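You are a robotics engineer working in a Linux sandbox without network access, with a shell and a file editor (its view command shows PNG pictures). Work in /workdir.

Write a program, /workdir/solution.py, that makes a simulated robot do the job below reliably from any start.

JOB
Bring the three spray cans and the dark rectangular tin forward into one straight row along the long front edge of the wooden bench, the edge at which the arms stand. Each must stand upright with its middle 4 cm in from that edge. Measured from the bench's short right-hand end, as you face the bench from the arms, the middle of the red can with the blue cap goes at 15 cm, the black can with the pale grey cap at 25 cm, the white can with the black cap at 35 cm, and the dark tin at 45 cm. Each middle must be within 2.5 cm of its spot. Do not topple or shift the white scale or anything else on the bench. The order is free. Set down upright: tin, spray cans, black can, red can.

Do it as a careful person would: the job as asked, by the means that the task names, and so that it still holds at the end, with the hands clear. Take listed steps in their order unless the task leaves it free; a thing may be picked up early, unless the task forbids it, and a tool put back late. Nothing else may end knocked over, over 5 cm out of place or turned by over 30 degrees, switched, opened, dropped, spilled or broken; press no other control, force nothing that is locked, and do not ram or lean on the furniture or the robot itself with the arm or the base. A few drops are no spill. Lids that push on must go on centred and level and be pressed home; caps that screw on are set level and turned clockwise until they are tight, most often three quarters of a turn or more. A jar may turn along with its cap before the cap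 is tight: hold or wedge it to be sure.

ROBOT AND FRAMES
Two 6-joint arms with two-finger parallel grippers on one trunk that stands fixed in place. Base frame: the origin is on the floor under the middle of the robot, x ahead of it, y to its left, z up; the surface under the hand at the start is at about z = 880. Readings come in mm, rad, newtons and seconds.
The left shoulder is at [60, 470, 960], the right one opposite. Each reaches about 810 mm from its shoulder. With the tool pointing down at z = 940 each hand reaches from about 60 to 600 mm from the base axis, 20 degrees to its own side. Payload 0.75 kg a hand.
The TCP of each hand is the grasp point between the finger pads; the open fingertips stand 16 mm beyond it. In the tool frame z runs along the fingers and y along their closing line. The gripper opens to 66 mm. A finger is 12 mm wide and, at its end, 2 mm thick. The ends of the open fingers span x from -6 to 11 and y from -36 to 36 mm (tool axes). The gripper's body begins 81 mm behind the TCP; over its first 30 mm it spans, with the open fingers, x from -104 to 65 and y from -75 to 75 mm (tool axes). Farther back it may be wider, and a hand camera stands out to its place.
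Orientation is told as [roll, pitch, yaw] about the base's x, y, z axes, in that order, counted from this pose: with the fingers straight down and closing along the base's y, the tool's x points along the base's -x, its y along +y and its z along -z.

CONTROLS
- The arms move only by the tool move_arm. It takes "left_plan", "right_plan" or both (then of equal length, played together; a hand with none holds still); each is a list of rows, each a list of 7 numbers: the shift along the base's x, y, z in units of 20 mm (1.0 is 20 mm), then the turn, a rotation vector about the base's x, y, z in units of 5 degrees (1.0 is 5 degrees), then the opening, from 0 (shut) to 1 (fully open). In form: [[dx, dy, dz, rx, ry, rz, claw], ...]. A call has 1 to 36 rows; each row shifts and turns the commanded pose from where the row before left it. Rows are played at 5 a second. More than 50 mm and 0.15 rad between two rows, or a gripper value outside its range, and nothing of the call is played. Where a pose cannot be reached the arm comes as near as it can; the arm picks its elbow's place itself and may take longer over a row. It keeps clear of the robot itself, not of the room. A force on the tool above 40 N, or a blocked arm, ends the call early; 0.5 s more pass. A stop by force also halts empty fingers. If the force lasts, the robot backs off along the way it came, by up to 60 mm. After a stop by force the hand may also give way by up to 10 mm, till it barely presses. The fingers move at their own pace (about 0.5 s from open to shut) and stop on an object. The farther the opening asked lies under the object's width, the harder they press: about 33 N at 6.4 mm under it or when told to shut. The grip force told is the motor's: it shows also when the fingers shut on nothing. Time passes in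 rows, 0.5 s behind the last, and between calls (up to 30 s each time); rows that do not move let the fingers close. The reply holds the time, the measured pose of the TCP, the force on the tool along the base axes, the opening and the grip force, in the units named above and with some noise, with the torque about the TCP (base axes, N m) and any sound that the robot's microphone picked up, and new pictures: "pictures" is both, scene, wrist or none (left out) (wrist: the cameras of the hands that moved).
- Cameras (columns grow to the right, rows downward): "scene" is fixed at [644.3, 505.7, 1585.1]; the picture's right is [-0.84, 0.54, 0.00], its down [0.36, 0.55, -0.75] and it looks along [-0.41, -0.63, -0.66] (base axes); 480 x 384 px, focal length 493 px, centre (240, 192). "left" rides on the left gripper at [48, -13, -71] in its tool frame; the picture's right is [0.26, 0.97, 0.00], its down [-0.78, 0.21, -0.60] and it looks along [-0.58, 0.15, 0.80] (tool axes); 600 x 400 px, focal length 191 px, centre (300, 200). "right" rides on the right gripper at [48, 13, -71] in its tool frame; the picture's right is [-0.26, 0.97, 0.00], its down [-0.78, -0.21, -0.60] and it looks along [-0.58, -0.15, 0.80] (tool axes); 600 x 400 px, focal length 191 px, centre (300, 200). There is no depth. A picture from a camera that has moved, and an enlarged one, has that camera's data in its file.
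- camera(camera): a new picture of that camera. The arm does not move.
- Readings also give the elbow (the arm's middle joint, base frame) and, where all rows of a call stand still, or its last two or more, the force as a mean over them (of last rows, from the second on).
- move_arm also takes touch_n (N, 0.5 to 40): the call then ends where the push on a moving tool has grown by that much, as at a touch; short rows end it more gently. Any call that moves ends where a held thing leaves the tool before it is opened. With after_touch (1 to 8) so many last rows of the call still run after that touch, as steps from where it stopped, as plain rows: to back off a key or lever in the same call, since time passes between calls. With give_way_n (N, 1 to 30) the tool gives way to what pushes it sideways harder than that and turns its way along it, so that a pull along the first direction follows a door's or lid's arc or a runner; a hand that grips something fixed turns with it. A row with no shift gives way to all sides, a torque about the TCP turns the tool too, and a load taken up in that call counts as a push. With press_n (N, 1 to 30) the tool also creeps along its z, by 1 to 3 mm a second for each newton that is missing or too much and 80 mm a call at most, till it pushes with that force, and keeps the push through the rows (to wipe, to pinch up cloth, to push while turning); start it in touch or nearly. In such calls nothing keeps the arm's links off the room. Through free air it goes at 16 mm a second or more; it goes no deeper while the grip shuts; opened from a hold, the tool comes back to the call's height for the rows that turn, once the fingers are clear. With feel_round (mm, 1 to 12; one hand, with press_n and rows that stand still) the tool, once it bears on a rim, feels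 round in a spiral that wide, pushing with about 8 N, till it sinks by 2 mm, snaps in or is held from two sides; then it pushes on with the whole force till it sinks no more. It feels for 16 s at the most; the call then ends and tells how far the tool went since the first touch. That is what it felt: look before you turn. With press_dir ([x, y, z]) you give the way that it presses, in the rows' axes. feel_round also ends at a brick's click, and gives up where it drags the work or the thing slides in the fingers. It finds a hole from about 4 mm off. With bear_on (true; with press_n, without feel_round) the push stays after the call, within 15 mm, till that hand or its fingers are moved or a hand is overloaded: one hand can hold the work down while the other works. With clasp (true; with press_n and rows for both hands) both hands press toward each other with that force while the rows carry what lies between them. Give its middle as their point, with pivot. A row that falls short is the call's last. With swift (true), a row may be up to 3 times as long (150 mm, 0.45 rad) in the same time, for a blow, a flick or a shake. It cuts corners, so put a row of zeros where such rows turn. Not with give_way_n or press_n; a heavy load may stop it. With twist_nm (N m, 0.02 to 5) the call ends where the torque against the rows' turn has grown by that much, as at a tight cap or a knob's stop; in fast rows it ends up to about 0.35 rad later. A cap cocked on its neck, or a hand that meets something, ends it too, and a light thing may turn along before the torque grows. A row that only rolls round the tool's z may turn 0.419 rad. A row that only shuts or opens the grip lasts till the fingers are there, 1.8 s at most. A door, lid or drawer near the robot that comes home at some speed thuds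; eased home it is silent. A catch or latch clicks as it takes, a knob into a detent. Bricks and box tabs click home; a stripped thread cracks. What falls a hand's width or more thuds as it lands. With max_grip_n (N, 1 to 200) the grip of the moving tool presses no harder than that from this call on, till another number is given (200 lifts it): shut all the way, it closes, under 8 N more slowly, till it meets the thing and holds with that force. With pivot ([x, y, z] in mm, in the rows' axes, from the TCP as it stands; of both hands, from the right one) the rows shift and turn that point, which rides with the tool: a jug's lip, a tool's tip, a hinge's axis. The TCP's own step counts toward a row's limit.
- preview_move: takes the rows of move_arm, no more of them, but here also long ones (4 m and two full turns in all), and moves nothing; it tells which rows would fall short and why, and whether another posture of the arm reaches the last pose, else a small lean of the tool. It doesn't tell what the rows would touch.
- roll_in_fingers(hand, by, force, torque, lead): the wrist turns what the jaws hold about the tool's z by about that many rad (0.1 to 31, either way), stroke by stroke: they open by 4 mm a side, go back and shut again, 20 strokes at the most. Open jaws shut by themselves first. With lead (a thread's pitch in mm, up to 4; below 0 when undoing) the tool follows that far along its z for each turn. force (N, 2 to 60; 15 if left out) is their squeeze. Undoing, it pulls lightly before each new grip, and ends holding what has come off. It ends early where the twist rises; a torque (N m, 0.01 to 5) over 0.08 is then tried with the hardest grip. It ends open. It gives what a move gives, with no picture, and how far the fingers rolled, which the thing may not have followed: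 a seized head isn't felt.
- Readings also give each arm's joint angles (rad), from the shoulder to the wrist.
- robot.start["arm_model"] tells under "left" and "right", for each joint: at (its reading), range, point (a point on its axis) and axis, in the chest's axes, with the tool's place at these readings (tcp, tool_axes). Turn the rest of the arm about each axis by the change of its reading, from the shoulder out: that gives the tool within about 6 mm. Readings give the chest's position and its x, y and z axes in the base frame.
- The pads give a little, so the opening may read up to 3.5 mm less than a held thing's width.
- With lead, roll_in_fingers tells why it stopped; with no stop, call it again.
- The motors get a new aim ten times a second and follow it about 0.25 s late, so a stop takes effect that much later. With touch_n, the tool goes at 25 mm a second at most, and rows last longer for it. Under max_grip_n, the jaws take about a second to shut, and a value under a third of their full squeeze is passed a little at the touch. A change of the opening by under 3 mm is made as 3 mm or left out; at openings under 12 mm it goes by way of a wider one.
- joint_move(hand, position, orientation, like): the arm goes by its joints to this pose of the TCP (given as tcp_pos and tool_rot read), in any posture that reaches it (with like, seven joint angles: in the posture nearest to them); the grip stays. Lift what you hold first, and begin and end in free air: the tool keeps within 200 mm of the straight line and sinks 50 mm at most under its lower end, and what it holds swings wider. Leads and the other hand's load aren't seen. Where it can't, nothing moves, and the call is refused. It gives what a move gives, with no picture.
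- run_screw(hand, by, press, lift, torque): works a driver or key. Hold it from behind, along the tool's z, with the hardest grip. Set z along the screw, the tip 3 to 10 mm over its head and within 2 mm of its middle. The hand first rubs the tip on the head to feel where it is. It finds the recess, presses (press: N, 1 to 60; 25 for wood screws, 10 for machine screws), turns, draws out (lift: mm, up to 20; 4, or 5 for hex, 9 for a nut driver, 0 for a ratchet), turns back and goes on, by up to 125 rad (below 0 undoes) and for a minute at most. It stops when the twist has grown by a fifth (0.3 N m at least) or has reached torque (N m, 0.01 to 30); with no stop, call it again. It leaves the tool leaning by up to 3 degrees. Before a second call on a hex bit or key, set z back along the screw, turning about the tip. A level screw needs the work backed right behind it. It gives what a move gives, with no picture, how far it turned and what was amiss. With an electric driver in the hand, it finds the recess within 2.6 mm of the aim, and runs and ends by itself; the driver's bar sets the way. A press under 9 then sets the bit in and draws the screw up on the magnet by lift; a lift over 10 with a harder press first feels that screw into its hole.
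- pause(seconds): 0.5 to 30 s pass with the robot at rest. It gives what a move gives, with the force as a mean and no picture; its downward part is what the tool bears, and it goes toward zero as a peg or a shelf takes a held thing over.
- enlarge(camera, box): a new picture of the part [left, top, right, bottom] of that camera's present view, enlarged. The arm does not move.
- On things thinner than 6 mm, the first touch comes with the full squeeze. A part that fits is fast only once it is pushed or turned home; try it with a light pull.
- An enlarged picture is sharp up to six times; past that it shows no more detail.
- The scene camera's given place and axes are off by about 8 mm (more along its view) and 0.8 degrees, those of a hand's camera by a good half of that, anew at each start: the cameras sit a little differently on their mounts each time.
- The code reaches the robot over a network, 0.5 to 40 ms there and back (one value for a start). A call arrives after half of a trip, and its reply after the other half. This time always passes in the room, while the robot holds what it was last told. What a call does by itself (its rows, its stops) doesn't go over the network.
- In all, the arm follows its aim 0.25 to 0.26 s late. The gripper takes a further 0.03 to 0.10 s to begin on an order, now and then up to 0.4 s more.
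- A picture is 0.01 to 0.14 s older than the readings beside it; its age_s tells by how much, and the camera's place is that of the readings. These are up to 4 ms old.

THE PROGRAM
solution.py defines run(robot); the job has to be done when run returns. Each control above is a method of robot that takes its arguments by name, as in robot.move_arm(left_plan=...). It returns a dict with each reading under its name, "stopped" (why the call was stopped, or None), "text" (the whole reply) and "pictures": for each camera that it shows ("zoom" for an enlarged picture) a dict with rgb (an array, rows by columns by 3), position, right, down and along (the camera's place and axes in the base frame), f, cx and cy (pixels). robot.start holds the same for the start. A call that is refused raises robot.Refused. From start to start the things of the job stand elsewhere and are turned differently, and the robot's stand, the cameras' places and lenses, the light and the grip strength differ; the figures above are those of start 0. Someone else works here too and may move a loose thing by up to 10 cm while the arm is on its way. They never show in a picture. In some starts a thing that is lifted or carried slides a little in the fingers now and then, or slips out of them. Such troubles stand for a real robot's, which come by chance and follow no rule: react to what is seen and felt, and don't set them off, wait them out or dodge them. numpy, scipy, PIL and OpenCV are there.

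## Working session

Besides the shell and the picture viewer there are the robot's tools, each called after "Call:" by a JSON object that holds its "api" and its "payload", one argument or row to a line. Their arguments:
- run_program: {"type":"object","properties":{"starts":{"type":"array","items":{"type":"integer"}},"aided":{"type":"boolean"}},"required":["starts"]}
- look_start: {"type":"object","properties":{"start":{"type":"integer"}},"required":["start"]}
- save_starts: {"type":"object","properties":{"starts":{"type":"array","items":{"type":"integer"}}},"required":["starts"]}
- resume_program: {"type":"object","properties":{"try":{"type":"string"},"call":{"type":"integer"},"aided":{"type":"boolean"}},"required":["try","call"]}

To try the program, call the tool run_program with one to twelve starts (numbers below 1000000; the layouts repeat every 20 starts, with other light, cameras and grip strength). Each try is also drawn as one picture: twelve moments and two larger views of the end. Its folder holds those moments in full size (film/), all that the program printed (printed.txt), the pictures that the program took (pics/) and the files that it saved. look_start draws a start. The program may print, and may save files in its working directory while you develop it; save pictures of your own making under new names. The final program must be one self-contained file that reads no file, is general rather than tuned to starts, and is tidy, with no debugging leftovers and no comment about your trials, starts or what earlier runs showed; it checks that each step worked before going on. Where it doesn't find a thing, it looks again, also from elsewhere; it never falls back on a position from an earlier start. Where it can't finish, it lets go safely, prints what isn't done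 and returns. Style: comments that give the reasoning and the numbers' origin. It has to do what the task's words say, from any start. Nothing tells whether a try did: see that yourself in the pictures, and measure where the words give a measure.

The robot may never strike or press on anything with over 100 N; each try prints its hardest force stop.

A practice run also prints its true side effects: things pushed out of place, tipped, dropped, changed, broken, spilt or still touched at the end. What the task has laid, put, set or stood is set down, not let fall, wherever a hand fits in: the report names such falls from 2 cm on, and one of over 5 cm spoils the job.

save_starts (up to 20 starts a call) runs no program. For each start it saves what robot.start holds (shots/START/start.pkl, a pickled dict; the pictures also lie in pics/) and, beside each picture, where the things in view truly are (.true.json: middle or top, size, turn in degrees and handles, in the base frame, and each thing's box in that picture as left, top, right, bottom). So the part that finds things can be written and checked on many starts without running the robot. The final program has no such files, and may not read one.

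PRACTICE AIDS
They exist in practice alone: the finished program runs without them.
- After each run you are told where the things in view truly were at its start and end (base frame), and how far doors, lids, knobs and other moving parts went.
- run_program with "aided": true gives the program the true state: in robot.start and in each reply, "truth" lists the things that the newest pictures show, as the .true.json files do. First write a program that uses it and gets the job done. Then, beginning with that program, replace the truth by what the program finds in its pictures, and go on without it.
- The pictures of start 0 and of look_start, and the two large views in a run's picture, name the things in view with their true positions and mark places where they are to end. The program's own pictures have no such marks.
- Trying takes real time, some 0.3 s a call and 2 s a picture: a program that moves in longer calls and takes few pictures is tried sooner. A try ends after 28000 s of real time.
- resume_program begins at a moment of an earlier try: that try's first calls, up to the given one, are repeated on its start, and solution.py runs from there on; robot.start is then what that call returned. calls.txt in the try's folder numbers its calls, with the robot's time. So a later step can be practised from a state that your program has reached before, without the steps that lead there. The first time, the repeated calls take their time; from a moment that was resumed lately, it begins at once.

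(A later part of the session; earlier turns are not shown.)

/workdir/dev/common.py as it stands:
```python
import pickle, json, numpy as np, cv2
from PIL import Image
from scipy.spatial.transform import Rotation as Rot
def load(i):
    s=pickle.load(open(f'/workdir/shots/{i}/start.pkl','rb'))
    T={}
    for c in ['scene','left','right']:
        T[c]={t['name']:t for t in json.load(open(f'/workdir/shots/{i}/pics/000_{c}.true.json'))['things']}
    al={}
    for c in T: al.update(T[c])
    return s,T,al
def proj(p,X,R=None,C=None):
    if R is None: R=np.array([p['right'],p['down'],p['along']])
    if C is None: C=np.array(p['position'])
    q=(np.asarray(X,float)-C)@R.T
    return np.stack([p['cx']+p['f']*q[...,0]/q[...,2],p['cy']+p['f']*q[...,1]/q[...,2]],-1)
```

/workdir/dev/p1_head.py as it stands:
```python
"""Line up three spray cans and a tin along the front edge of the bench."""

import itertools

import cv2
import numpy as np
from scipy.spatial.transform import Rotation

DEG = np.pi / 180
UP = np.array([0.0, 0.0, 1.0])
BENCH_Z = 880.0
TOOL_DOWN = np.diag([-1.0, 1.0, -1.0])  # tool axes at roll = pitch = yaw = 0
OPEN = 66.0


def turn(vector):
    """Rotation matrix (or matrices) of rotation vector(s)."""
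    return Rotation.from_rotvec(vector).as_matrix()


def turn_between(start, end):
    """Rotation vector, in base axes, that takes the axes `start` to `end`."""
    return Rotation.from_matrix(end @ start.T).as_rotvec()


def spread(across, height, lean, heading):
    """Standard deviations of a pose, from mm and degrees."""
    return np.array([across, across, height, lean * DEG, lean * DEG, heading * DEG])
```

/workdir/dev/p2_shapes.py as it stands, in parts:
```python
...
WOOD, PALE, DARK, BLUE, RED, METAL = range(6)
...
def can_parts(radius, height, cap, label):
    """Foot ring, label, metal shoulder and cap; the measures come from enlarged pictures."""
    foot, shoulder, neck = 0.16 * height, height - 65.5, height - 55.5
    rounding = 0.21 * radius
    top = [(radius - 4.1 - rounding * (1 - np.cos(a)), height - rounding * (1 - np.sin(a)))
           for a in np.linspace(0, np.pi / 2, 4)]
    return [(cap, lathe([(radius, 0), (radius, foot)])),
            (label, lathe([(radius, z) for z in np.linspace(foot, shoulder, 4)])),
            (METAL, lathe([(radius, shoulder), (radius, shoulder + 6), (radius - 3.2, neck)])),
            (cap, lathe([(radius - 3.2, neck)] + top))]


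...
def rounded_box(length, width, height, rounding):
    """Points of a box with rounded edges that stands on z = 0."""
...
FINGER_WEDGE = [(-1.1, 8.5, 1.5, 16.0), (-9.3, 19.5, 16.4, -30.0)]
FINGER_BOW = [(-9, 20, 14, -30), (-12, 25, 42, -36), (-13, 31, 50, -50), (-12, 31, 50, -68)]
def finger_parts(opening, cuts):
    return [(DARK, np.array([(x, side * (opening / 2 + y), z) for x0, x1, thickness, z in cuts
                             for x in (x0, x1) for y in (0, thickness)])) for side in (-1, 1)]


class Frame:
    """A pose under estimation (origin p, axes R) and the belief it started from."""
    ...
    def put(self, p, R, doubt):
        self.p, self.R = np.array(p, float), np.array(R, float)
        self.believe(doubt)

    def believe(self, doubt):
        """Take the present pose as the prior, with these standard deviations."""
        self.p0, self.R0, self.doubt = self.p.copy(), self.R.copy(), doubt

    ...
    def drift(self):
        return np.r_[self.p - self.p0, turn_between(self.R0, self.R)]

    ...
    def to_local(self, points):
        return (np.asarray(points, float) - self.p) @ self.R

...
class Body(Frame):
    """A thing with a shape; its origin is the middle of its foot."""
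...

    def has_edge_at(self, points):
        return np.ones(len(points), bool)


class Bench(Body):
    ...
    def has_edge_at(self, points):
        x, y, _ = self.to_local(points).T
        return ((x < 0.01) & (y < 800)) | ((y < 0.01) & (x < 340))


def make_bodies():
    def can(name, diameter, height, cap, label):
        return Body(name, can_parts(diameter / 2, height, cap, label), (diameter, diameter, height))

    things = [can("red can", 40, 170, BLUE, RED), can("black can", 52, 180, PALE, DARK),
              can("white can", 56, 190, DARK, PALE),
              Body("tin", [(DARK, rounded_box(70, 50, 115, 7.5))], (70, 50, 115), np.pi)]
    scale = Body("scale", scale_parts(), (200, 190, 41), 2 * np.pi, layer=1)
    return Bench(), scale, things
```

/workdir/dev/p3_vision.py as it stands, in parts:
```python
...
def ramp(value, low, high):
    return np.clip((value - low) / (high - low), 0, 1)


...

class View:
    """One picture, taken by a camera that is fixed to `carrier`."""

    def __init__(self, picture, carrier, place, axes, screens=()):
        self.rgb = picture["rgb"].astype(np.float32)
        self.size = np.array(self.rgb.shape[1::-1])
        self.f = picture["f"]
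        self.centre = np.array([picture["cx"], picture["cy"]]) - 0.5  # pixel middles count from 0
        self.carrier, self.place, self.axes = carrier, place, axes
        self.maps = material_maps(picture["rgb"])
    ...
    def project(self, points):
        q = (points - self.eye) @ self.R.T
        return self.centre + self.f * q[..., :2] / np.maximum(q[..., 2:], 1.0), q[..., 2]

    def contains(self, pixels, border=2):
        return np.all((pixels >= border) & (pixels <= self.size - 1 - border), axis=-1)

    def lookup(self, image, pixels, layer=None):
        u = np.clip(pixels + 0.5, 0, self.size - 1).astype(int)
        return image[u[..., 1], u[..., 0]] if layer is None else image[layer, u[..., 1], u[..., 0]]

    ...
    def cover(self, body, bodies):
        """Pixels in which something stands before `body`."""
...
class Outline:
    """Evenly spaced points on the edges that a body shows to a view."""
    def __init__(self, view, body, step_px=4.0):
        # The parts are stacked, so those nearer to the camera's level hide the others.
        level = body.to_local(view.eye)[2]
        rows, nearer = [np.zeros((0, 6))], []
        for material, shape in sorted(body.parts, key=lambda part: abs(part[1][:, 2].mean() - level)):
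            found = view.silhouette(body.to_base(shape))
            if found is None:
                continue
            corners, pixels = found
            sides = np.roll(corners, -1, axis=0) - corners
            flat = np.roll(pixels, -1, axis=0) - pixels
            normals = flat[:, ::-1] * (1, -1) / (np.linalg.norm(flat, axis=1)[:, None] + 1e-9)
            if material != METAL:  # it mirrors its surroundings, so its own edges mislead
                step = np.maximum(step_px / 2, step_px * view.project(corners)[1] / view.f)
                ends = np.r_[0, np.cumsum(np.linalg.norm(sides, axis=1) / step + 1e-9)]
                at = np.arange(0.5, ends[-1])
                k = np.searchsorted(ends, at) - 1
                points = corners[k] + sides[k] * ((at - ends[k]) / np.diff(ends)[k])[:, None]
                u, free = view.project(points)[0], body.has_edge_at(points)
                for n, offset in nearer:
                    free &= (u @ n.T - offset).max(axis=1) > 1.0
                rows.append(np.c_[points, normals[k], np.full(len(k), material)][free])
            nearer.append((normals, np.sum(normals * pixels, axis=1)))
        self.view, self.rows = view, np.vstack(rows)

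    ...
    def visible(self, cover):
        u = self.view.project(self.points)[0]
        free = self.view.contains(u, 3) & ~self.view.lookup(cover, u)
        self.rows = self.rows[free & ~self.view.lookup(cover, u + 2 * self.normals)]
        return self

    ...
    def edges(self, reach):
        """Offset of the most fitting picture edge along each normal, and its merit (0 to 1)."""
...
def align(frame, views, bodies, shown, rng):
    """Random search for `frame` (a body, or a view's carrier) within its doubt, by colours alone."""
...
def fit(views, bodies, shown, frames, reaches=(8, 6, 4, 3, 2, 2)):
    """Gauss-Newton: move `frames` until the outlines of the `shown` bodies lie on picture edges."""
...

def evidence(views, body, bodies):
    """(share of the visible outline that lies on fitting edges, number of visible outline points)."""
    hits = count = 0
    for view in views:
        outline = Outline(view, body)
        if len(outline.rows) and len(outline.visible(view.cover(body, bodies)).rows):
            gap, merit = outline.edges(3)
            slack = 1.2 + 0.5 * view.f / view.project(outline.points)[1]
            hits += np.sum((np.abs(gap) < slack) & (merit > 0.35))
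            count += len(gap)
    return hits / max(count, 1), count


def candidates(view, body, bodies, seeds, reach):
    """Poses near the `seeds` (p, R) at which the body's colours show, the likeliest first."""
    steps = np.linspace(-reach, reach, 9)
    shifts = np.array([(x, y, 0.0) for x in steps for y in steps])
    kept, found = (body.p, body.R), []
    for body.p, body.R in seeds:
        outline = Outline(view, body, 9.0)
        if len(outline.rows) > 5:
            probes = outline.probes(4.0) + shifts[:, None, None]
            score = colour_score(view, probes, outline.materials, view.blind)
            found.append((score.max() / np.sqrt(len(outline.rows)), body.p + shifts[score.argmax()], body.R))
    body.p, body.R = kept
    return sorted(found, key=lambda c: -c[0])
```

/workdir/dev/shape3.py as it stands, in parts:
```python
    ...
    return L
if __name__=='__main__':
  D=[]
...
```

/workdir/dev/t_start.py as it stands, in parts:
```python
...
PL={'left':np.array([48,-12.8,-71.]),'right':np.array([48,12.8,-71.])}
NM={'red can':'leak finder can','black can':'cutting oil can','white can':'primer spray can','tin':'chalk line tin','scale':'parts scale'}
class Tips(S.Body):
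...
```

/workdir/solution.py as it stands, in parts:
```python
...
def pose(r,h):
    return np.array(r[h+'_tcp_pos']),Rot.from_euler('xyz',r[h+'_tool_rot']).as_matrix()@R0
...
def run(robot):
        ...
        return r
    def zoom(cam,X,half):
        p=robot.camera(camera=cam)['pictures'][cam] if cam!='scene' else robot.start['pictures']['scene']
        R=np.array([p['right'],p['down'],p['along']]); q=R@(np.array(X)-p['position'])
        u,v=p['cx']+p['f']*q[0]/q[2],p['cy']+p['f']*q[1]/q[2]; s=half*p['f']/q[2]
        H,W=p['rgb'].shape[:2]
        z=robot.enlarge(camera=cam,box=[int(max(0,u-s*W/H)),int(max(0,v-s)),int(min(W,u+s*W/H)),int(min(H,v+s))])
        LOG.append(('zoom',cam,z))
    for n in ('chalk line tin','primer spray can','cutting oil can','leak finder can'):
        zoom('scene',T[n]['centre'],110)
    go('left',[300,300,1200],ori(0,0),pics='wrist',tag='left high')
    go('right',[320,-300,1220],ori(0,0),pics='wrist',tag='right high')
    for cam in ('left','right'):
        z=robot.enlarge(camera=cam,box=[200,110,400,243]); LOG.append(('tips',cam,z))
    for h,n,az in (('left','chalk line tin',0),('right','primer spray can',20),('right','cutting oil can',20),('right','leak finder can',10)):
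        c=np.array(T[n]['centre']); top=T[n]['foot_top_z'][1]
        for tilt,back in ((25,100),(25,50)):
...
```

View /workdir/pics/a.png

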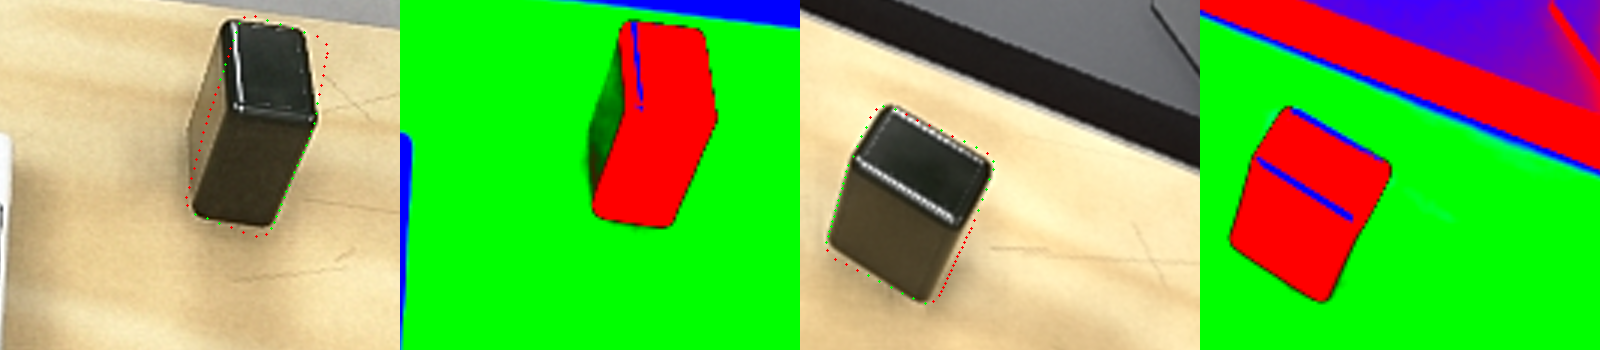

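```bash
cd /workdir/dev; python3 - <<'EOF'
s=open('p2_shapes.py').read()
s=s.replace('''    def has_edge_at(self, points):
        return np.ones(len(points), bool)
''','''    def shows_edge(self, points, eye):
        """Which points of the outline seen from `eye` can be expected to show as an edge."""
        return np.ones(len(points), bool)

    def distance(self, points):
        """From points in the base frame to the body, taken as a plain cylinder or box."""
        x, y, z = np.moveaxis(self.to_local(points), -1, 0)
        length, width, height = self.size / 2
        out = [np.abs(x) - length, np.abs(y) - width] if self.symmetry else [np.hypot(x, y) - width]
        out = np.array(out + [np.abs(z - height) - height])
        return np.linalg.norm(np.maximum(out, 0), axis=0) + np.minimum(out.max(axis=0), 0)
''')
s=s.replace('''    def has_edge_at(self, points):
        x, y, _''','''    def shows_edge(self, points, eye):
        x, y, _''')
s=s.replace('''def make_bodies():''','''class Tin(Body):
    def __init__(self):
        super().__init__("tin", [(DARK, rounded_box(70, 50, 115, 7.5))], (70, 50, 115), np.pi)

    def shows_edge(self, points, eye):
        """A side seen at less than about 20 degrees mirrors the wood and has no edge against it."""
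        points, eye = self.to_local(points), self.to_local(eye)
        sight = (eye - points) / np.linalg.norm(eye - points, axis=1)[:, None]
        on_side = np.abs(points[:, :2]) > self.size[:2] / 2 - 7.5
        grazing = np.abs(np.sign(points[:, :2]) * sight[:, :2] - 0.19) < 0.17
        return ~np.any(on_side & grazing, axis=1) | (points[:, 2] > self.size[2] - 7.5)


class Fingertips(Body):
    """The wedges of the open fingers, in the tool frame."""

    def __init__(self):
        super().__init__("fingertips", finger_parts(OPEN, FINGER_WEDGE), (0, 0, 0))
        self.p, self.known = np.zeros(3), True

    def shows_edge(self, points, eye):
        return points[:, 2] > -22


def make_bodies():''')
s=s.replace('''can("white can", 56, 190, DARK, PALE),
              Body("tin", [(DARK, rounded_box(70, 50, 115, 7.5))], (70, 50, 115), np.pi)]''','''can("white can", 56, 190, DARK, PALE), Tin()]''')
open('p2_shapes.py','w').write(s)
s=open('p3_vision.py').read()
s=s.replace("body.has_edge_at(points)","body.shows_edge(points, view.eye)")
s=s.replace('''class View:
''','''def camera_axes(picture):
    return np.array([picture["right"], picture["down"], picture["along"]], float)


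class View:
''')
s=s.replace('''def candidates(view, body, bodies, seeds, reach):''','''def support(views, body, bodies):
    """How well the best view bears out a body's pose, 0 to 1; a short outline may fit by chance."""
    return max(share * count / (count + 12.0) for share, count in (evidence(v, body, bodies) for v in views))


def candidates(view, body, seeds, reach):''')
a=s.index('def evidence'); b=s.index('def support')
s=s[:a]+'''def evidence(view, body, bodies):
    """(share of the visible outline that lies on fitting edges, number of visible outline points)."""
    outline = Outline(view, body)
    if not len(outline.rows) or not len(outline.visible(view.cover(body, bodies)).rows):
        return 0.0, 0
    gap, merit = outline.edges(3)
    slack = 1.2 + 0.5 * view.f / view.project(outline.points)[1]
    return np.mean((np.abs(gap) < slack) & (merit > 0.35)), len(gap)


'''+s[b:]
open('p3_vision.py','w').write(s)
EOF
cat > p4_map.py <<'EOF'

# ---------------------------------------------------------------------------
# The layout: what stands where.
# ---------------------------------------------------------------------------

# The job's spots: mm from the bench's right-hand end, and in from its front edge.
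SPOTS = {"red can": 150.0, "black can": 250.0, "white can": 350.0, "tin": 450.0}
INSET = 40.0

FIXED = spread(0.3, 0.1, 0.02, 0.05)  # the bench, once it is measured
STANDING = spread(3.0, 0.3, 0.1, 2.0)  # a thing that was seen before and not touched since
FOUND = spread(12.0, 0.3, 0.1, 12.0)  # a thing that was only just found, or set down
UNBOUND = spread(100.0, 0.3, 0.1, 30.0)  # no say of its own in where the base frame lies
HELD = spread(3.0, 5.0, 4.0, 4.0)  # a thing between the fingers, where it may slide

CONFIRMED = 0.55  # support above which a pose is trusted; wrong poses get under 0.4


class Layout:
    """Where the bench and the things on it are believed to be."""

    def __init__(self):
        self.bench, self.scale, self.things = make_bodies()
        self.loose = self.things + [self.scale]
        self.bodies = self.loose + [self.bench]
        self.rng = np.random.default_rng(0)

    def known(self):
        return [body for body in self.bodies if body.known]

    def spot(self, thing):
        return self.bench.to_base((INSET, SPOTS[thing.name], 0))

    def miss(self, thing):
        """How far a thing's middle is from its spot; endless unless it is known to stand upright."""
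        if not thing.known or thing.lean > 20 * DEG:
            return np.inf
        return np.linalg.norm((thing.middle - self.spot(thing))[:2])

    def seeds(self, view, body):
        """Poses, 40 mm apart, wherever the body may be within the arms' reach."""
        if body is self.bench:
            return [(np.array([x, y, BENCH_Z]), turn(UP * yaw * DEG)) for x in range(180, 461, 40)
                    for y in range(-560, -119, 40) for yaw in (-12, -6, 0, 6, 12)]
        places = np.array([(x, y, BENCH_Z) for x in range(230, 751, 40) for y in range(-540, 621, 40)])
        if self.bench.known:
            inward, along, _ = self.bench.to_local(places).T
            places = places[(inward > -15) & (inward < 420) & (along > -15)]
        yaws = np.arange(0, body.symmetry, 30 * DEG) if body.symmetry else [0.0]
        seeds = [(p, R) for R in turn(np.outer(yaws, UP)) for p in places]
        # Only those are worth trying at which the top part's colour shows within 30 mm.
        material, points = body.parts[-1]
        u, depth = view.project(np.array([p + R @ points.mean(0) for p, R in seeds]))
        absent = (view.maps[material] < 0.6) | view.blind
        distance = cv2.distanceTransform(absent.astype(np.uint8), cv2.DIST_L2, 3)
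        good = (depth > 40) & view.contains(u, -20) & (view.lookup(distance, u) * depth / view.f < 30)
        return list(itertools.compress(seeds, good))

    def search(self, body, views, to_beat=CONFIRMED):
        """Look for a body everywhere. True if it was found; else its pose is left as it was."""
        best, found = (body.p, body.R, body.doubt), False
        for view in views:
            tried = []
            for _, p, R in candidates(view, body, self.seeds(view, body), 20.0):
                if len(tried) == 5:
                    break
                if any(np.linalg.norm(p - q) < 30 and abs(turn_between(R, Q)[2]) < 20 * DEG for q, Q in tried):
                    continue
                tried.append((p, R))
                body.put(p, R, FOUND)
                align(body, [view], self.bodies, [body], self.rng)
                fit(views, self.bodies, [body], [body], (6, 4, 3, 2))
                worth = support(views, body, self.bodies)
                if worth > to_beat and not self.overlaps(body):
                    best, found, to_beat = (body.p, body.R, FOUND), True, worth
        body.put(*best)
        body.known |= found
        return found

    def overlaps(self, body):
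        return body is not self.bench and any(
            other.known and other is not body and other.distance(body.middle) < 0.2 * body.size[1]
            for other in self.things)

    def locate(self, view):
        """Find the true pose of a hand from what its camera shows of the known bodies."""
        align(view.carrier, [view], self.bodies, self.known(), self.rng)
        fit([view], self.bodies, self.known(), [view.carrier], (8, 6, 4))

    def refine(self, views):
        carriers = list(dict.fromkeys(view.carrier for view in views))
        fit(views, self.bodies, self.known(), self.known() + carriers)

    def update(self, views, held=None):
        """Bring the layout up to date with the views; returns the bodies that they confirm."""
        self.refine(views)
        for body in self.loose:
            if body is held:
                continue
            worth = support(views, body, self.bodies) if body.known else 0.0
            shares = [share for share, count in (evidence(v, body, self.bodies) for v in views) if count >= 30]
            if worth < CONFIRMED and (shares or not body.known):
                if self.search(body, views, max(CONFIRMED, worth + 0.1)):
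                    self.refine(views)
                elif body.known and max(shares) < 0.25:
                    body.known = False  # its place is in plain view, and empty
        for body in self.loose:
            if body.known and body is not held:
                body.believe(STANDING)
        return [body for body in self.known() if support(views, body, self.bodies) >= CONFIRMED]

EOF
cat > p5_arm.py <<'EOF'

# ---------------------------------------------------------------------------
# The arms. Poses here are true ones; the cameras tell how the readings err.
# ---------------------------------------------------------------------------

class Setback(Exception):
    """A step did not work out; the job looks again and makes a new plan."""


def tool_axes(azimuth, tilt):
    """Fingers closing level, and leaning by `tilt` from straight down toward `azimuth`."""
    return turn(np.multiply.outer(azimuth, UP)) @ turn([0, -tilt, 0]) @ TOOL_DOWN


def box_points(low, high, spacing):
    axes = [np.linspace(a, b, int(np.ceil((b - a) / spacing)) + 1) for a, b in zip(low, high)]
    return np.array(list(itertools.product(*axes)))


BALL = np.array([v for v in itertools.product((-1, 0, 1), repeat=3) if any(v)], float)
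BALL /= np.linalg.norm(BALL, axis=1)[:, None]
GRIPPER_BODY = ((-104, -75, -135), (65, 75, -81))  # corners in the tool frame, from the robot's data

TRAVEL_Z = 1135.0  # the open hand clears the tallest can (top at 1070) by 45 mm


class Arm:
    def __init__(self, robot, side):
        self.robot, self.side, start = robot, side, robot.start
        model = start["arm_model"][side]
        chest = Frame(start["chest position"], np.transpose(start["chest axes"]), None)
        self.shoulder, elbow, wrist = chest.to_base(np.array(model["point"])[[1, 3, 5]])
        self.upper_arm = np.linalg.norm(elbow - self.shoulder)
        self.forearm = np.linalg.norm(wrist - elbow)
        self.hand_length = np.linalg.norm(chest.to_base(model["tcp"]) - wrist)
        self.most_bend = model["range"][5][1]
        self.note(start)
        self.aim = self.read
        self.grip = 1.0
        # true place = reading + shift; true axes = read axes turned by twist, in the tool frame
        self.shift, self.twist = np.zeros(3), np.eye(3)
        self.doubt = spread(6.0, 5.0, 2.5, 2.5)
        picture = start["pictures"][side]
        self.camera_place = (picture["position"] - self.read[0]) @ self.read[1]
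        self.camera_axes = camera_axes(picture) @ self.read[1]

    def note(self, reply):
        axes = Rotation.from_euler("xyz", reply[self.side + "_tool_rot"]).as_matrix() @ TOOL_DOWN
        self.read = (np.array(reply[self.side + "_tcp_pos"], float), axes)
        self.opening = reply[self.side + "_gripper_width"]
        self.elbow = np.array(reply[self.side + "_elbow"], float)

    @property
    def p(self):
        return self.read[0] + self.shift

    @property
    def R(self):
        return self.read[1] @ self.twist

    def to_base(self, points):
        return np.asarray(points, float) @ self.R.T + self.p

    # -- seeing --

    def calibrate_camera(self, pictures, rng):
        """The camera sits some mm off its told place; the open fingertips in its pictures show how."""
        tool, tips = Frame(np.zeros(3), np.eye(3), spread(3.5, 3.5, 0.3, 0.3)), Fingertips()
        views = [View(picture, tool, self.camera_place, self.camera_axes) for picture in pictures]
        align(tool, views, [tips], [tips], rng)
        fit(views, [tips], [tips], [tool])
        self.camera_place, self.camera_axes = views[0].eye, views[0].R

    def finger_screens(self):
        parts = finger_parts(self.opening, FINGER_WEDGE) + finger_parts(self.opening, FINGER_BOW)
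        return [self.to_base(points) for _, points in parts]

    def screens(self):
        """Rough convex shapes of the whole arm, for what it hides from other cameras."""
        wrist = self.to_base((0, 0, -self.hand_length))
        links = [(self.to_base((0, 0, -120)), wrist), (wrist, self.elbow), (self.elbow, self.shoulder)]
        return ([np.vstack([end + 50 * BALL for end in link]) for link in links]
                + [self.to_base(box_points(*GRIPPER_BODY, 200))] + self.finger_screens())

    def view(self, picture, other_arm):
        hand = Frame(self.p, self.R, self.doubt)
        return View(picture, hand, self.camera_place, self.camera_axes,
                    self.finger_screens() + other_arm.screens())

    def learn(self, hand):
        """Keep the readings' error as seen; another posture changes it by about 3 mm and 1 degree."""
        self.shift, self.twist = hand.p - self.read[0], self.read[1].T @ hand.R
        self.doubt = spread(4.0, 3.0, 1.5, 1.5)

    # -- reach --

    def slack(self, p, R):
        """How far poses are inside the arm's range, in mm of reach (a degree of a joint counts 4)."""
        line = p - self.hand_length * R[..., 2] - self.shoulder
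        out, reach = np.hypot(line[..., 0], line[..., 1]), np.linalg.norm(line, axis=-1)
        cosine = (self.forearm ** 2 + reach ** 2 - self.upper_arm ** 2) / (2 * self.forearm * reach)
        rise = np.arctan2(line[..., 2], out) - np.arccos(np.clip(cosine, -1, 1))
        bearing = np.arctan2(line[..., 1], line[..., 0])
        forearm = np.stack([np.cos(rise) * np.cos(bearing), np.cos(rise) * np.sin(bearing), np.sin(rise)], -1)
        bend = np.arccos(np.clip(np.sum(forearm * R[..., 2], axis=-1), -1, 1))
        roll = np.abs(np.arctan2(-R[..., 0, 1], R[..., 1, 1]) - bearing)
        angles = np.minimum(np.minimum(self.most_bend - bend, bend - 12 * DEG), 150 * DEG - roll)
        return np.minimum(np.minimum(self.upper_arm + self.forearm - reach, out - 60), 4 * angles / DEG)

    # -- moving --

    def play(self, rows, **options):
        """Send rows. After a stop or a shortfall the robot's aim is where the arm has got to."""
        reply = self.robot.move_arm(**{self.side + "_plan": rows}, pictures="none", **options)
        self.note(reply)
        if reply["stopped"] or "out of reach" in reply["text"]:
            self.aim = self.read
            raise Setback(f"the {self.side} arm stopped: {reply['stopped'] or 'out of reach'}")

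    def move(self, poses, speed=200.0, onward=False):
        """Pass through true poses (p, R) at up to `speed` mm/s, easing in and out.

        The joints' friction leaves the tool up to 5 mm behind its aim. `onward` keeps the present
        lead of the aim over the tool, which is right where the motion goes on as before.
        """
        lead, turned = np.zeros(3), np.eye(3)
        if onward:
            lead, turned = self.aim[0] - self.read[0], self.aim[1] @ self.read[1].T
        aims = [self.aim] + [(p - self.shift + lead, turned @ R @ self.twist.T) for p, R in poses]
        legs = np.array([np.r_[b[0] - a[0], turn_between(a[1], b[1])] for a, b in zip(aims, aims[1:])])
        # A row lasts 0.2 s and may turn by 0.15 rad; a turn counts as if the tool were 330 mm long.
        lengths = np.maximum(np.linalg.norm(legs[:, :3], axis=1), 330 * np.linalg.norm(legs[:, 3:], axis=1))
        ends = np.r_[0, np.cumsum(lengths + 1e-6)]
        count = int(np.ceil(ends[-1] / (0.2 * speed))) + 2
        pace = np.minimum(1.0, np.minimum(np.arange(count) + 1, count - np.arange(count)) / 3)
        rows = []
        for at in np.cumsum(pace) / pace.sum() * ends[-1]:
            k = min(np.searchsorted(ends, at) - 1, len(legs) - 1)
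            step = legs[k] * (at - ends[k]) / (ends[k + 1] - ends[k])
            p, R = aims[k][0] + step[:3], turn(step[3:]) @ aims[k][1]
            rows.append([*(p - self.aim[0]) / 20, *turn_between(self.aim[1], R) / (5 * DEG), self.grip])
            self.aim = (p, R)
        for first in range(0, len(rows), 36):
            self.play(np.array(rows[first:first + 36]).tolist())

    def settle(self, p, R, within, tries=4):
        """Push the aim on against the friction until the tool is `within` mm of a pose."""
        for _ in range(tries):
            if np.linalg.norm(p - self.p) < within and np.linalg.norm(turn_between(self.R, R)) < 1.5 * DEG:
                break
            self.move([(p, R)], 60.0, onward=True)

    def travel(self, p, azimuth, tilt):
        """Rise over everything, go across, and come down to a pose."""
        now = np.array([np.arctan2(-self.R[0, 1], self.R[1, 1]), np.arccos(-self.R[2, 2])])
        start, end = (np.r_[q[:2], max(q[2], TRAVEL_Z)] for q in (self.p, p))
        poses = [(start, self.R)]
        for share in np.linspace(0.25, 1, 4):
            angles = now + share * (np.array([azimuth, tilt]) - now)
            poses.append((start + share * (end - start), tool_axes(*angles)))
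        self.move(poses + [(p, poses[-1][1])])

    def set_grip(self, grip):
        self.grip = grip
        self.play([[0.0] * 6 + [grip]] * 3)

EOF
cat > p6_plan.py <<'EOF'

# ---------------------------------------------------------------------------
# Planning: which thing next, with which hand, from which side, along which way.
# ---------------------------------------------------------------------------

GRIP_DEPTH = 25.0  # TCP below a thing's top: the fingertips stay on the 55 mm cap
PAD_X = 4.0  # the pads' middle lies this far along the tool's x from the TCP
FAR, NEAR = 100.0, 58.0  # back along the fingers, for the two looks; at NEAR the tips clear the top
LIFT = 15.0  # a thing is carried this low so that, should it slip, it only drops onto its foot

AZIMUTHS = np.arange(-165, 166, 15) * DEG
TILTS = {25 * DEG: 0.0, 12 * DEG: 1.0, 36 * DEG: 0.7, 48 * DEG: 2.0}  # with their cost


def hand_points():
    """Points on the open hand's lower side in the tool frame, close enough that no can fits between."""
    points = [box_points(GRIPPER_BODY[0], (65, 75, -81), 28), box_points((28, -35, -81), (68, 35, -58), 24),
              box_points((-40, -40, -230), (40, 40, -150), 80)]
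    for x0, x1, thickness, z in FINGER_WEDGE + [(-5, 14, 9, -7), (-12, 25, 42, -40), (-13, 31, 42, -65)]:
        points.append([(x, side * (OPEN / 2 + y), z) for x in (x0, x1) for side in (-1, 1)
                       for y in np.linspace(0, thickness, 2 + (thickness > 20))])
    return np.vstack(points)


HAND_POINTS = hand_points()


def grip_place(foot, thing, R):
    """The TCP of a hand with axes R that holds `thing`, standing at `foot`, by its top."""
    return foot + UP * (thing.size[2] - GRIP_DEPTH) - PAD_X * R[..., 0]


def fixtures(bench):
    """The board at the back of the bench and the sockets that stand out from it."""
    boxes = []
    for foot, size in (((470, 500, 0), (80, 1000, 215)), ((385, 700, 90), (100, 270, 100))):
        boxes.append(Body("fixture", [], size, np.pi))
        boxes[-1].put(bench.to_base(foot), bench.R, None)
    return boxes


def crowding(gap, least, ample):
    """Cost of a gap: nothing if ample, rising as it narrows, endless under `least`."""
    return np.where(gap < least, np.inf, 10 * ramp(gap, ample, least) ** 2)


def route(bench, thing, start, goal, obstacles):
    """The roomiest short way for a thing's foot over the bench: (cost, corner points)."""
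    cell = 10.0
    cells = box_points((10, 10, 0), (400, 860, 0), cell).reshape(40, 86, 3)
    places = bench.to_base(cells)
    radius = np.hypot(*thing.size[:2]) / 2 - 3 if thing.symmetry else thing.size[0] / 2
    gap = np.min([other.distance(places + UP * 20) for other in obstacles], axis=0) - radius
    # Away from the edges too, so that what slips lands on the bench.
    toll = 1 + 40 * ramp(gap, 35, 0) ** 3 + 6 * ramp(cells[..., :2].min(axis=-1), 45, 10) ** 2
    toll[gap < -3] = np.inf
    first, last = (np.unravel_index(np.linalg.norm(places - q, axis=-1).argmin(), toll.shape)
                   for q in (start, goal))
    if gap[last] < 8:
        return np.inf, None
    toll[first] = min(toll[first], 50.0)
    costs, trail = MCP(toll, first, last)
    if not np.isfinite(costs):
        return np.inf, None
    way = np.vstack([start, [places[k] for k in trail[2:-2]] or np.zeros((0, 3)), goal])
    way[:, 2] = BENCH_Z
    corners = cv2.approxPolyDP(way[:, None, :2].astype(np.float32), 6.0, False)[:, 0]
    return costs / 30, np.c_[corners, np.full(len(corners), BENCH_Z)]


def MCP(toll, first, last):
    """Dijkstra over a grid of tolls: (cost, cells from first to last)."""
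    index = np.arange(toll.size).reshape(toll.shape)
    rows, columns = toll.shape
    sources, targets, weights = [], [], []
    for di, dj in ((0, 1), (1, 0), (1, 1), (1, -1), (1, 2), (2, 1), (1, -2), (2, -1)):
        a = np.s_[:rows - di, max(0, -dj):columns - max(0, dj)]
        b = np.s_[di:, max(0, dj):columns - max(0, -dj)]
        weight = np.hypot(di, dj) * (toll[a] + toll[b]) / 2
        free = np.isfinite(weight)
        sources.append(index[a][free]), targets.append(index[b][free]), weights.append(weight[free])
    graph = csr_matrix((np.concatenate(weights), (np.concatenate(sources), np.concatenate(targets))),
                       shape=(toll.size, toll.size))
    costs, before = dijkstra(graph, False, index[first], return_predecessors=True)
    trail = [index[last]]
    while before[trail[-1]] >= 0:
        trail.append(before[trail[-1]])
    return costs[index[last]], [np.unravel_index(k, toll.shape) for k in trail[::-1]]


def resample(way, count):
    ends = np.r_[0, np.cumsum(np.linalg.norm(np.diff(way, axis=0), axis=1) + 1e-6)]
    return np.array([np.interp(np.linspace(0, ends[-1], count), ends, axis) for axis in way.T]).T


@dataclass
class Plan:
    cost: float
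    thing: Body = None
    arm: Arm = None
    tilt: float = 0.0
    pick: float = 0.0  # the hand's azimuth at the start and at the end of the way
    place: float = 0.0
    way: np.ndarray = None


def plan_transfer(layout, arms, thing, goal, obstacles, grip=None):
    """The cheapest way to bring one thing to `goal`; `grip` (tilt, azimuth) if it is held already."""
    obstacles = obstacles + fixtures(layout.bench)
    way_cost, way = route(layout.bench, thing, thing.p, goal, obstacles)
    best = Plan(np.inf)
    if way is None:
        return best
    stations = resample(way, 9)
    if grip:
        first = grip[1]
    elif thing.symmetry:
        first = thing.yaw  # the fingers only span the tin's narrow way
    else:
        first = 0.0
    azimuths = AZIMUTHS + (first + 7.5 * DEG) % (15 * DEG) - 7.5 * DEG
    off_first = np.abs((azimuths - first + np.pi / 2) % np.pi - np.pi / 2)
    pick_cost = np.where((off_first < DEG) | (not thing.symmetry), 0.0, np.inf)
    if grip:
        pick_cost = np.where(np.abs(azimuths - first) < DEG, 0.0, np.inf)
    # The tin looks tidiest with its long side along the edge.
    place_cost = 4 * np.abs(np.cos(azimuths - layout.bench.yaw)) * bool(thing.symmetry)
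    picks, places = np.meshgrid(*[np.arange(len(azimuths))] * 2, indexing="ij")
    # The hand's stations: coming in, along the way, going out; and its azimuth at each of them.
    shares = np.r_[0, 0, 0, 0, np.linspace(0, 1, len(stations)), 1, 1, 1, 1]
    turning = np.round(picks[..., None] + shares * (places - picks)[..., None]).astype(int)
    for tilt, tilt_cost in ({grip[0]: 0.0} if grip else TILTS).items():
        R = tool_axes(azimuths, tilt)
        along = [grip_place(foot, thing, R) for foot in stations]
        ends = []
        for at in (along[0], along[-1]):
            out = at - FAR * R[..., 2]
            ends.append([np.c_[out[:, :2], np.maximum(out[:, 2], TRAVEL_Z)], out, (at + out) / 2, at])
        tcp = np.array(ends[0] + [at + UP * LIFT / 2 for at in along] + ends[1][::-1])
        points = tcp[:, :, None] + HAND_POINTS @ R.transpose(0, 2, 1)
        gap = np.min([other.distance(points).min(axis=-1) for other in obstacles], axis=0)
        for arm in arms:
            station_cost = crowding(gap, 5, 32) + crowding(arm.slack(tcp, R), 12, 50) / 2
            if grip:
                station_cost[:5] = 0
            bearing = np.arctan2(*(thing.p - arm.shoulder)[1::-1])
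            cost = (station_cost[np.arange(len(shares)), turning].max(axis=-1) + way_cost + tilt_cost
                    + (pick_cost + 0.5 * (azimuths - bearing) ** 2)[picks] + place_cost[places]
                    + 0.8 * np.abs(azimuths[places] - azimuths[picks]))
            i, j = np.unravel_index(cost.argmin(), cost.shape)
            if cost[i, j] < best.cost:
                best = Plan(cost[i, j], thing, arm, tilt, azimuths[i], azimuths[j], way)
    return best


def plan_next(layout, arms, waiting):
    """The first transfer of the best order in which to place the `waiting` things."""
    @functools.cache
    def transfer(thing, placed):
        obstacles = [copy.copy(other) for other in layout.loose if other.known and other is not thing]
        for other in obstacles:
            if other.name in placed:
                other.put(layout.spot(other), layout.bench.R @ turn(UP * np.pi / 2), None)
        return plan_transfer(layout, arms, thing, layout.spot(thing), obstacles)

    def total(order):
        costs = [transfer(thing, frozenset(t.name for t in order[:k])).cost for k, thing in enumerate(order)]
        return costs[0] + np.minimum(costs[1:], 1000).sum()

    return transfer(min(itertools.permutations(waiting), key=total)[0], frozenset())

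EOF
cat > p7_job.py <<'EOF'

# ---------------------------------------------------------------------------
# The job.
# ---------------------------------------------------------------------------

GOOD_ENOUGH = 15.0  # mm from a spot; the job allows 25, and the cameras measure to about 4
MOST_TRANSFERS = 16


class Job:
    def __init__(self, robot):
        self.robot, self.layout = robot, Layout()
        self.right, self.left = self.arms = [Arm(robot, "right"), Arm(robot, "left")]
        picture = robot.start["pictures"]["scene"]
        self.scene = Frame(picture["position"], camera_axes(picture).T, spread(6.0, 6.0, 0.5, 0.5))
        self.held, self.in_hand = None, None

    # -- looking --

    def other(self, arm):
        return self.left if arm is self.right else self.right

    def picture(self, camera):
        return self.robot.camera(camera=camera)["pictures"][camera]

    def scene_view(self, picture):
        return View(picture, self.scene, np.zeros(3), np.eye(3), self.left.screens() + self.right.screens())

    def look(self, arms, scene=False):
        """Update the layout and the arms' errors from new pictures; returns the bodies confirmed."""
        views = [arm.view(self.picture(arm.side), self.other(arm)) for arm in arms]
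        held = self.held
        if held:
            held.known = False  # it rides with the camera, so it tells nothing of the hand's pose
        for view in views:
            self.layout.locate(view)
        if held:
            hand = views[0].carrier
            held.put(hand.to_base(self.in_hand[0]), hand.R @ self.in_hand[1], HELD)
            held.known = True
            align(held, views, self.layout.bodies, [held], self.layout.rng)
        if scene:
            views.append(self.scene_view(self.picture("scene")))
        seen = self.layout.update(views, held)
        for arm, view in zip(arms, views):
            arm.learn(view.carrier)
        if held in seen:
            self.in_hand = (views[0].carrier.to_local(held.p), views[0].carrier.R.T @ held.R)
        return seen

    def rest_pose(self, arm):
        return arm.shoulder + (190, 0, 230), 0.0, 20 * DEG

    def overlook(self, arm, inward, along):
        """Take a hand high over a place on the bench, or as near to it as the arm goes with ease."""
        wanted = self.layout.bench.to_base((inward, along, 310))
        rest, _, rest_tilt = self.rest_pose(arm)
        for share in np.linspace(0, 1, 21):
            p, tilt = wanted + share * (rest - wanted), 5 * DEG + share * (rest_tilt - 5 * DEG)
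            if arm.slack(p, tool_axes(0.0, tilt)) > 20:
                break
        arm.travel(p, 0.0, tilt)

    def measure_bench(self):
        """Find the bench and the things, and with them the errors of all three cameras."""
        layout, first = self.layout, self.robot.start["pictures"]
        views = [self.scene_view(first["scene"])]
        for body in layout.bodies:
            layout.search(body, views)
        layout.refine(views)
        self.overlook(self.right, 60, 130)
        self.overlook(self.left, 60, 560)
        for arm in self.arms:
            picture = self.picture(arm.side)
            arm.calibrate_camera([first[arm.side], picture], layout.rng)
            views.append(arm.view(picture, self.other(arm)))
            layout.locate(views[-1])
        views[0] = self.scene_view(self.picture("scene"))
        for body in layout.known():
            body.believe(UNBOUND)
        layout.update(views)
        for arm, view in zip(self.arms, views[1:]):
            arm.learn(view.carrier)
        layout.bench.believe(FIXED)
        self.scene.believe(spread(1.0, 1.0, 0.05, 0.05))

    def survey(self):
        """Look the whole bench over, from further places for as long as a thing is not confirmed."""
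        seen = set()
        for right, left in (((10, 200), (10, 540)), ((120, 60), (120, 480)), ((130, 280), (150, 720))):
            self.overlook(self.left, *left)
            self.overlook(self.right, *right)
            seen = {body for body in seen if body.known} | set(self.look(self.arms, scene=True))
            if seen >= set(self.layout.things):
                break
        return seen

    # -- handling --

    def approach(self, plan):
        """Bring the open fingers round the thing's top, looking on the way."""
        arm, thing = plan.arm, plan.thing
        others = [body for body in self.layout.loose if body.known]
        planned = np.array([body.p for body in others])
        azimuth = plan.pick

        def station(back):
            R = tool_axes(azimuth, plan.tilt)
            return grip_place(thing.p, thing, R) - back * R[:, 2], R

        def check():
            nonlocal azimuth
            if thing not in self.look([arm]):
                thing.known = False
                raise Setback(f"the {thing.name} is not where it was")
            if np.abs(np.array([body.p for body in others]) - planned).max() > 10:
                raise Setback("something was moved")
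            if thing.symmetry:
                azimuth += (thing.yaw - azimuth + np.pi / 2) % np.pi - np.pi / 2

        arm.travel(station(FAR)[0], azimuth, plan.tilt)
        check()
        arm.move([station(NEAR)], 80.0)
        for _ in range(3):
            arm.settle(*station(NEAR), 2.0)
            check()
            if abs((station(NEAR)[0] - arm.p) @ arm.R[:, 1]) < 2.5:
                break
        else:
            raise Setback(f"the hand does not come into line with the {thing.name}")
        arm.move([station(NEAR / 2)], 50.0, onward=True)
        arm.move([station(0)], 50.0, onward=True)
        arm.settle(*station(0), 3.0, 2)
        try:
            check()
        except Setback:
            self.withdraw(arm)
            raise
        return azimuth

    def withdraw(self, arm):
        arm.move([(arm.p - FAR * arm.R[:, 2], arm.R)], 70.0)

    def holding(self, arm, thing):
        width = thing.size[1] if thing.symmetry else thing.size[1] - 7
        return width - 8 < arm.opening < width + 8

    def carrying_pose(self, arm, foot, azimuth, tilt):
        """The hand's pose at which the held thing is upright with its foot at `foot`."""
        offset, axes = self.in_hand
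        R = tool_axes(azimuth, tilt)
        R = Rotation.align_vectors([UP], [R @ axes[:, 2]])[0].as_matrix() @ R
        return foot - R @ offset, R

    def transfer(self, plan):
        arm, thing, layout = plan.arm, plan.thing, self.layout
        idle = self.other(arm)
        if np.linalg.norm(idle.p - self.rest_pose(idle)[0]) > 30:
            idle.travel(*self.rest_pose(idle))
        azimuth = self.approach(plan)
        self.in_hand = ((thing.p - arm.p) @ arm.R, arm.R.T @ thing.R)
        arm.set_grip(0.0)
        self.held = thing
        try:
            if not self.holding(arm, thing):
                raise Setback(f"the fingers did not close on the {thing.name}")
            arm.settle(arm.p + UP * LIFT, arm.R, 3.0)
            self.look([arm], scene=True)
            stations = resample(plan.way, 13)
            azimuths = np.linspace(azimuth, plan.place, len(stations))
            for first in range(0, 12, 4):
                poses = [self.carrying_pose(arm, stations[k] + UP * LIFT, azimuths[k], plan.tilt)
                         for k in range(first + 1, first + 5)]
                arm.move(poses, 60.0, onward=True)
                self.look([arm])
                if not self.holding(arm, thing):
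                    raise Setback(f"the {thing.name} slipped")
            arm.settle(*self.carrying_pose(arm, layout.spot(thing) + UP * LIFT, plan.place, plan.tilt), 3.0)
        finally:
            self.set_down(arm)

    def set_down(self, arm):
        thing = self.held
        if self.holding(arm, thing):
            height = arm.to_base(self.in_hand[0])[2] - BENCH_Z
            arm.move([(arm.p - UP * (height - 3), arm.R)], 30.0, onward=True)
            arm.play([[0.0] * 7] * 8, press_n=4, press_dir=[0, 0, -1])
            arm.aim = arm.read
            self.look([arm])
        foot = arm.to_base(self.in_hand[0])
        thing.put(np.r_[foot[:2], BENCH_Z], turn(UP * thing.yaw), FOUND)
        self.held = None
        arm.set_grip(1.0)
        self.withdraw(arm)
        self.look([arm])

    def work(self):
        layout = self.layout
        self.measure_bench()
        for _ in range(MOST_TRANSFERS):
            if not all(thing.known for thing in layout.things):
                self.survey()
            waiting = [t for t in layout.things if t.known and layout.miss(t) > GOOD_ENOUGH]
            if not waiting:
                self.survey()
                if all(layout.miss(thing) <= GOOD_ENOUGH for thing in layout.things):
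                    return
                continue
            plan = plan_next(layout, self.arms, waiting)
            try:
                self.transfer(plan)
            except Setback as setback:
                print(f"Looking again: {setback}.")


def run(robot):
    job = Job(robot)
    job.work()
    for thing in job.layout.things:
        print(f"{thing.name}: {job.layout.miss(thing):.0f} mm from its spot")
EOF
python3 - <<'EOF'
s=open('p1_head.py').read()
s=s.replace("import itertools\n","import copy\nimport functools\nimport itertools\nfrom dataclasses import dataclass\n").replace("from scipy.spatial","from scipy.sparse import csr_matrix\nfrom scipy.sparse.csgraph import dijkstra\nfrom scipy.spatial")
open('p1_head.py','w').write(s)
EOF
cat > footer.py <<'EOF'


# ---- development only ----
import pickle as _pk, time as _tm, traceback as _tb
_NM={'red can':'leak finder can','black can':'cutting oil can','white can':'primer spray can','tin':'chalk line tin','scale':'parts scale'}
_run=run
class _Rec:
    def __init__(s,robot): s.r=robot; s.start=robot.start; s.Refused=robot.Refused; s.log=[('start',{},robot.start)]; s.truth={}; s.clock=0; s.take(robot.start)
    def take(s,r):
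        s.clock=r.get('clock',s.clock)
        for t in r.get('truth',[]): s.truth[t['name']]=t
    def __getattr__(s,n):
        def f(**k):
            r=getattr(s.r,n)(**k); s.log.append((n,k,r)); s.take(r)
            if n=='move_arm':
                for h in ('left','right'):
                    if h+'_plan' in k:
                        P=np.array(k[h+'_plan']); ex=[l for l in r['text'].split('\n') if not l.startswith(('left_','right_','clock','chest')) and 'allow a turn' not in l]
                        print(f"   #{len(s.log)-1} t{r['clock']} {h[0]} n{len(P)} d{(P[:,:3].sum(0)*20).round(1)} at{r[h+'_tcp_pos']} F{r[h+'_wrist_force']} w{r[h+'_gripper_width']}",{a:b for a,b in k.items() if 'plan' not in a and a!='pictures'} or '',ex or '')
            return r
        return f
def _wrap():
    up=Layout.update
    def update(self,views,*a,**k):
        t0=_tm.process_time(); seen=up(self,views,*a,**k); o=''
        for b in self.loose:
            t=_R.truth.get(_NM[b.name]); e=''
            if t and b.known: e=str(np.round(b.middle-t['centre']).astype(int)).replace(' ',',').replace(',,',',').replace(',,',',')+(f"L{np.degrees(b.lean):.0f}/{t['tilt']}" if b.lean>.01 or t['tilt'] else '')+(f" z{b.p[2]-880:.0f}" if abs(b.p[2]-880)>.9 else '')
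            o+=f" {b.name[:3]}{'' if b.known else '?'} {support(views,b,self.bodies):.2f}{e}"
        print(f" LOOK#{len(_R.log)-1} {len(views)}v b{support(views,self.bench,self.bodies):.2f}{o} drift",*[np.r_[v.carrier.drift()[:3],np.degrees(v.carrier.drift()[3:])].round(0).astype(int) for v in views if v.size[0]==600])
        return seen
    Layout.update=update
    tr=Job.transfer
    def transfer(self,p):
        print(f"PLAN {p.thing.name} {p.arm.side} cost {p.cost:.1f} tilt {p.tilt/DEG:.0f} az {p.pick/DEG:.0f}->{p.place/DEG:.0f} way {p.way[:,:2].round().astype(int).tolist()} bench {self.layout.bench.p.round(1)}")
        return tr(self,p)
    Job.transfer=transfer
_wrap()
def run(robot):
    global _R
    _R=_Rec(robot)
    try: _run(_R)
    except Exception: print(_tb.format_exc()); raise
    finally:
        if not getattr(robot,'replay',False):
            _pk.dump(_R.log,open('log.pkl','wb'))
EOF
cat > build.sh <<'EOF'
cd /workdir/dev; cat p1_head.py p2_shapes.py p3_vision.py p4_map.py p5_arm.py p6_plan.py p7_job.py > clean.py; cat clean.py footer.py > dbgsol.py
if [ "$1" = final ]; then cp clean.py ../solution.py; else cp dbgsol.py ../solution.py; fi
EOF
sh build.sh
cat > t_plan.py <<'EOF'
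from common import *
import clean as S, time, sys, types
NM={'red can':'leak finder can','black can':'cutting oil can','white can':'primer spray can','tin':'chalk line tin','scale':'parts scale'}
def truth_layout(al):
    L=S.Layout(); co=np.array(al['parts scale']['centre'][:2])-[250,430]
    L.bench.put([*co,880],np.eye(3),S.FIXED); L.bench.known=True
    for b in L.loose:
        t=al[NM[b.name]]; b.put([*t['centre'][:2],880],S.turn(S.UP*np.radians(t['yaw']+(90 if b.name=='scale' else 0))),S.FIXED); b.known=True
    return L
if __name__=='__main__':
  for i in range(20):
    s,T,al=load(i); L=truth_layout(al); rb=types.SimpleNamespace(start=s); arms=[S.Arm(rb,'right'),S.Arm(rb,'left')]
    W=list(L.things); t0=time.time(); o=''
    while W:
        p=S.plan_next(L,arms,W)
        if not np.isfinite(p.cost): o+=' FAIL'; break
        o+=f" | {p.thing.name[:3]} {p.arm.side[0]} c{p.cost:.1f} t{p.tilt/S.DEG:.0f} {p.pick/S.DEG:.0f}>{p.place/S.DEG:.0f} n{len(p.way)}"
        p.thing.put(L.spot(p.thing),S.turn(S.UP*p.place),None); W.remove(p.thing)
    print(i,f'{time.time()-t0:.0f}s',o)
EOF
python3 t_plan.py
```

```text
0 6s  | tin l c1.5 t25 -94>-94 n3 | whi r c0.6 t25 45>45 n4 | bla r c1.7 t25 15>30 n2 | red r c0.7 t25 45>45 n3
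1 6s  | red r c0.4 t25 30>30 n2 | tin l c1.8 t25 -100>-85 n3 | whi r c0.7 t25 60>60 n4 | bla r c3.5 t25 45>45 n2
2 7s  | red r c0.5 t25 15>15 n3 | tin l c1.2 t25 -92>-92 n4 | whi r c0.6 t25 30>30 n2 | bla r c1.9 t12 45>45 n3
3 6s  | red r c0.5 t25 45>45 n3 | tin l c2.3 t25 -7>-82 n3 | whi r c1.3 t36 45>45 n2 | bla r c4.1 t25 30>45 n3
4 6s  | tin l c2.2 t25 -99>-99 n4 | red r c0.6 t25 30>30 n3 | whi r c1.1 t25 15>45 n2 | bla r c3.4 t25 45>45 n3
5 7s  | tin l c1.6 t25 -84>-84 n4 | whi r c0.5 t25 45>45 n3 | bla r c0.7 t25 45>45 n3 | red r c0.6 t25 45>45 n2
6 6s  | red r c0.6 t25 45>45 n3 | tin l c2.1 t25 0>-90 n4 | whi r c1.9 t36 15>15 n4 | bla r c3.5 t25 30>45 n3
7 6s  | tin l c1.5 t25 -79>-94 n3 | whi l c2.7 t48 -45>-45 n5 | bla r c0.9 t25 30>45 n2 | red r c0.6 t25 45>45 n3
8 6s  | tin l c1.4 t25 -86>-86 n4 | whi r c0.5 t25 45>45 n3 | red r c0.6 t25 30>30 n2 | bla r c3.4 t25 45>45 n3
9 6s  | tin l c1.6 t25 -86>-86 n3 | whi r c1.3 t36 45>45 n4 | bla r c1.5 t25 15>30 n3 | red r c0.8 t25 45>45 n3
10 6s  | tin l c1.8 t25 -100>-85 n4 | whi r c0.6 t25 30>30 n2 | bla r c0.9 t25 30>45 n2 | red r c0.9 t25 45>45 n3
11 6s  | red r c0.6 t25 30>30 n2 | tin l c1.2 t25 -90>-90 n3 | whi r c1.3 t36 30>30 n3 | bla r c3.4 t25 45>45 n2
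12 6s  | red r c0.5 t25 30>30 n2 | tin l c2.1 t25 -11>-86 n3 | whi r c0.8 t25 15>15 n5 | bla r c1.7 t12 45>45 n2
13 7s  | red r c0.6 t25 15>15 n2 | tin l c1.5 t25 -94>-94 n4 | whi r c1.5 t25 15>30 n2 | bla r c1.8 t12 45>45 n3
14 6s  | tin l c1.3 t25 -95>-95 n3 | whi r c0.5 t25 45>45 n4 | bla r c1.2 t25 15>45 n2 | red r c0.7 t25 45>45 n2
15 7s  | red r c0.5 t25 30>30 n2 | tin l c3.3 t25 14>-91 n5 | whi r c0.8 t25 30>45 n3 | bla r c3.4 t25 45>45 n2
16 6s  | red r c0.5 t25 30>30 n3 | tin l c2.6 t25 7>-83 n3 | whi r c0.6 t25 60>60 n4 | bla r c2.7 t12 45>45 n2
17 7s  | tin l c1.2 t25 -77>-92 n3 | whi r c0.8 t25 15>15 n3 | bla r c0.8 t25 45>45 n3 | red r c0.7 t25 45>45 n2
18 6s  | red r c0.6 t25 30>30 n2 | tin l c2.9 t25 -1>-91 n5 | whi r c0.6 t25 45>45 n2 | bla r c2.5 t12 30>45 n3
19 6s  | tin l c1.6 t25 -93>-93 n4 | whi r c0.5 t25 45>45 n4 | bla r c1.1 t25 30>30 n3 | red r c0.6 t25 45>45 n3
```

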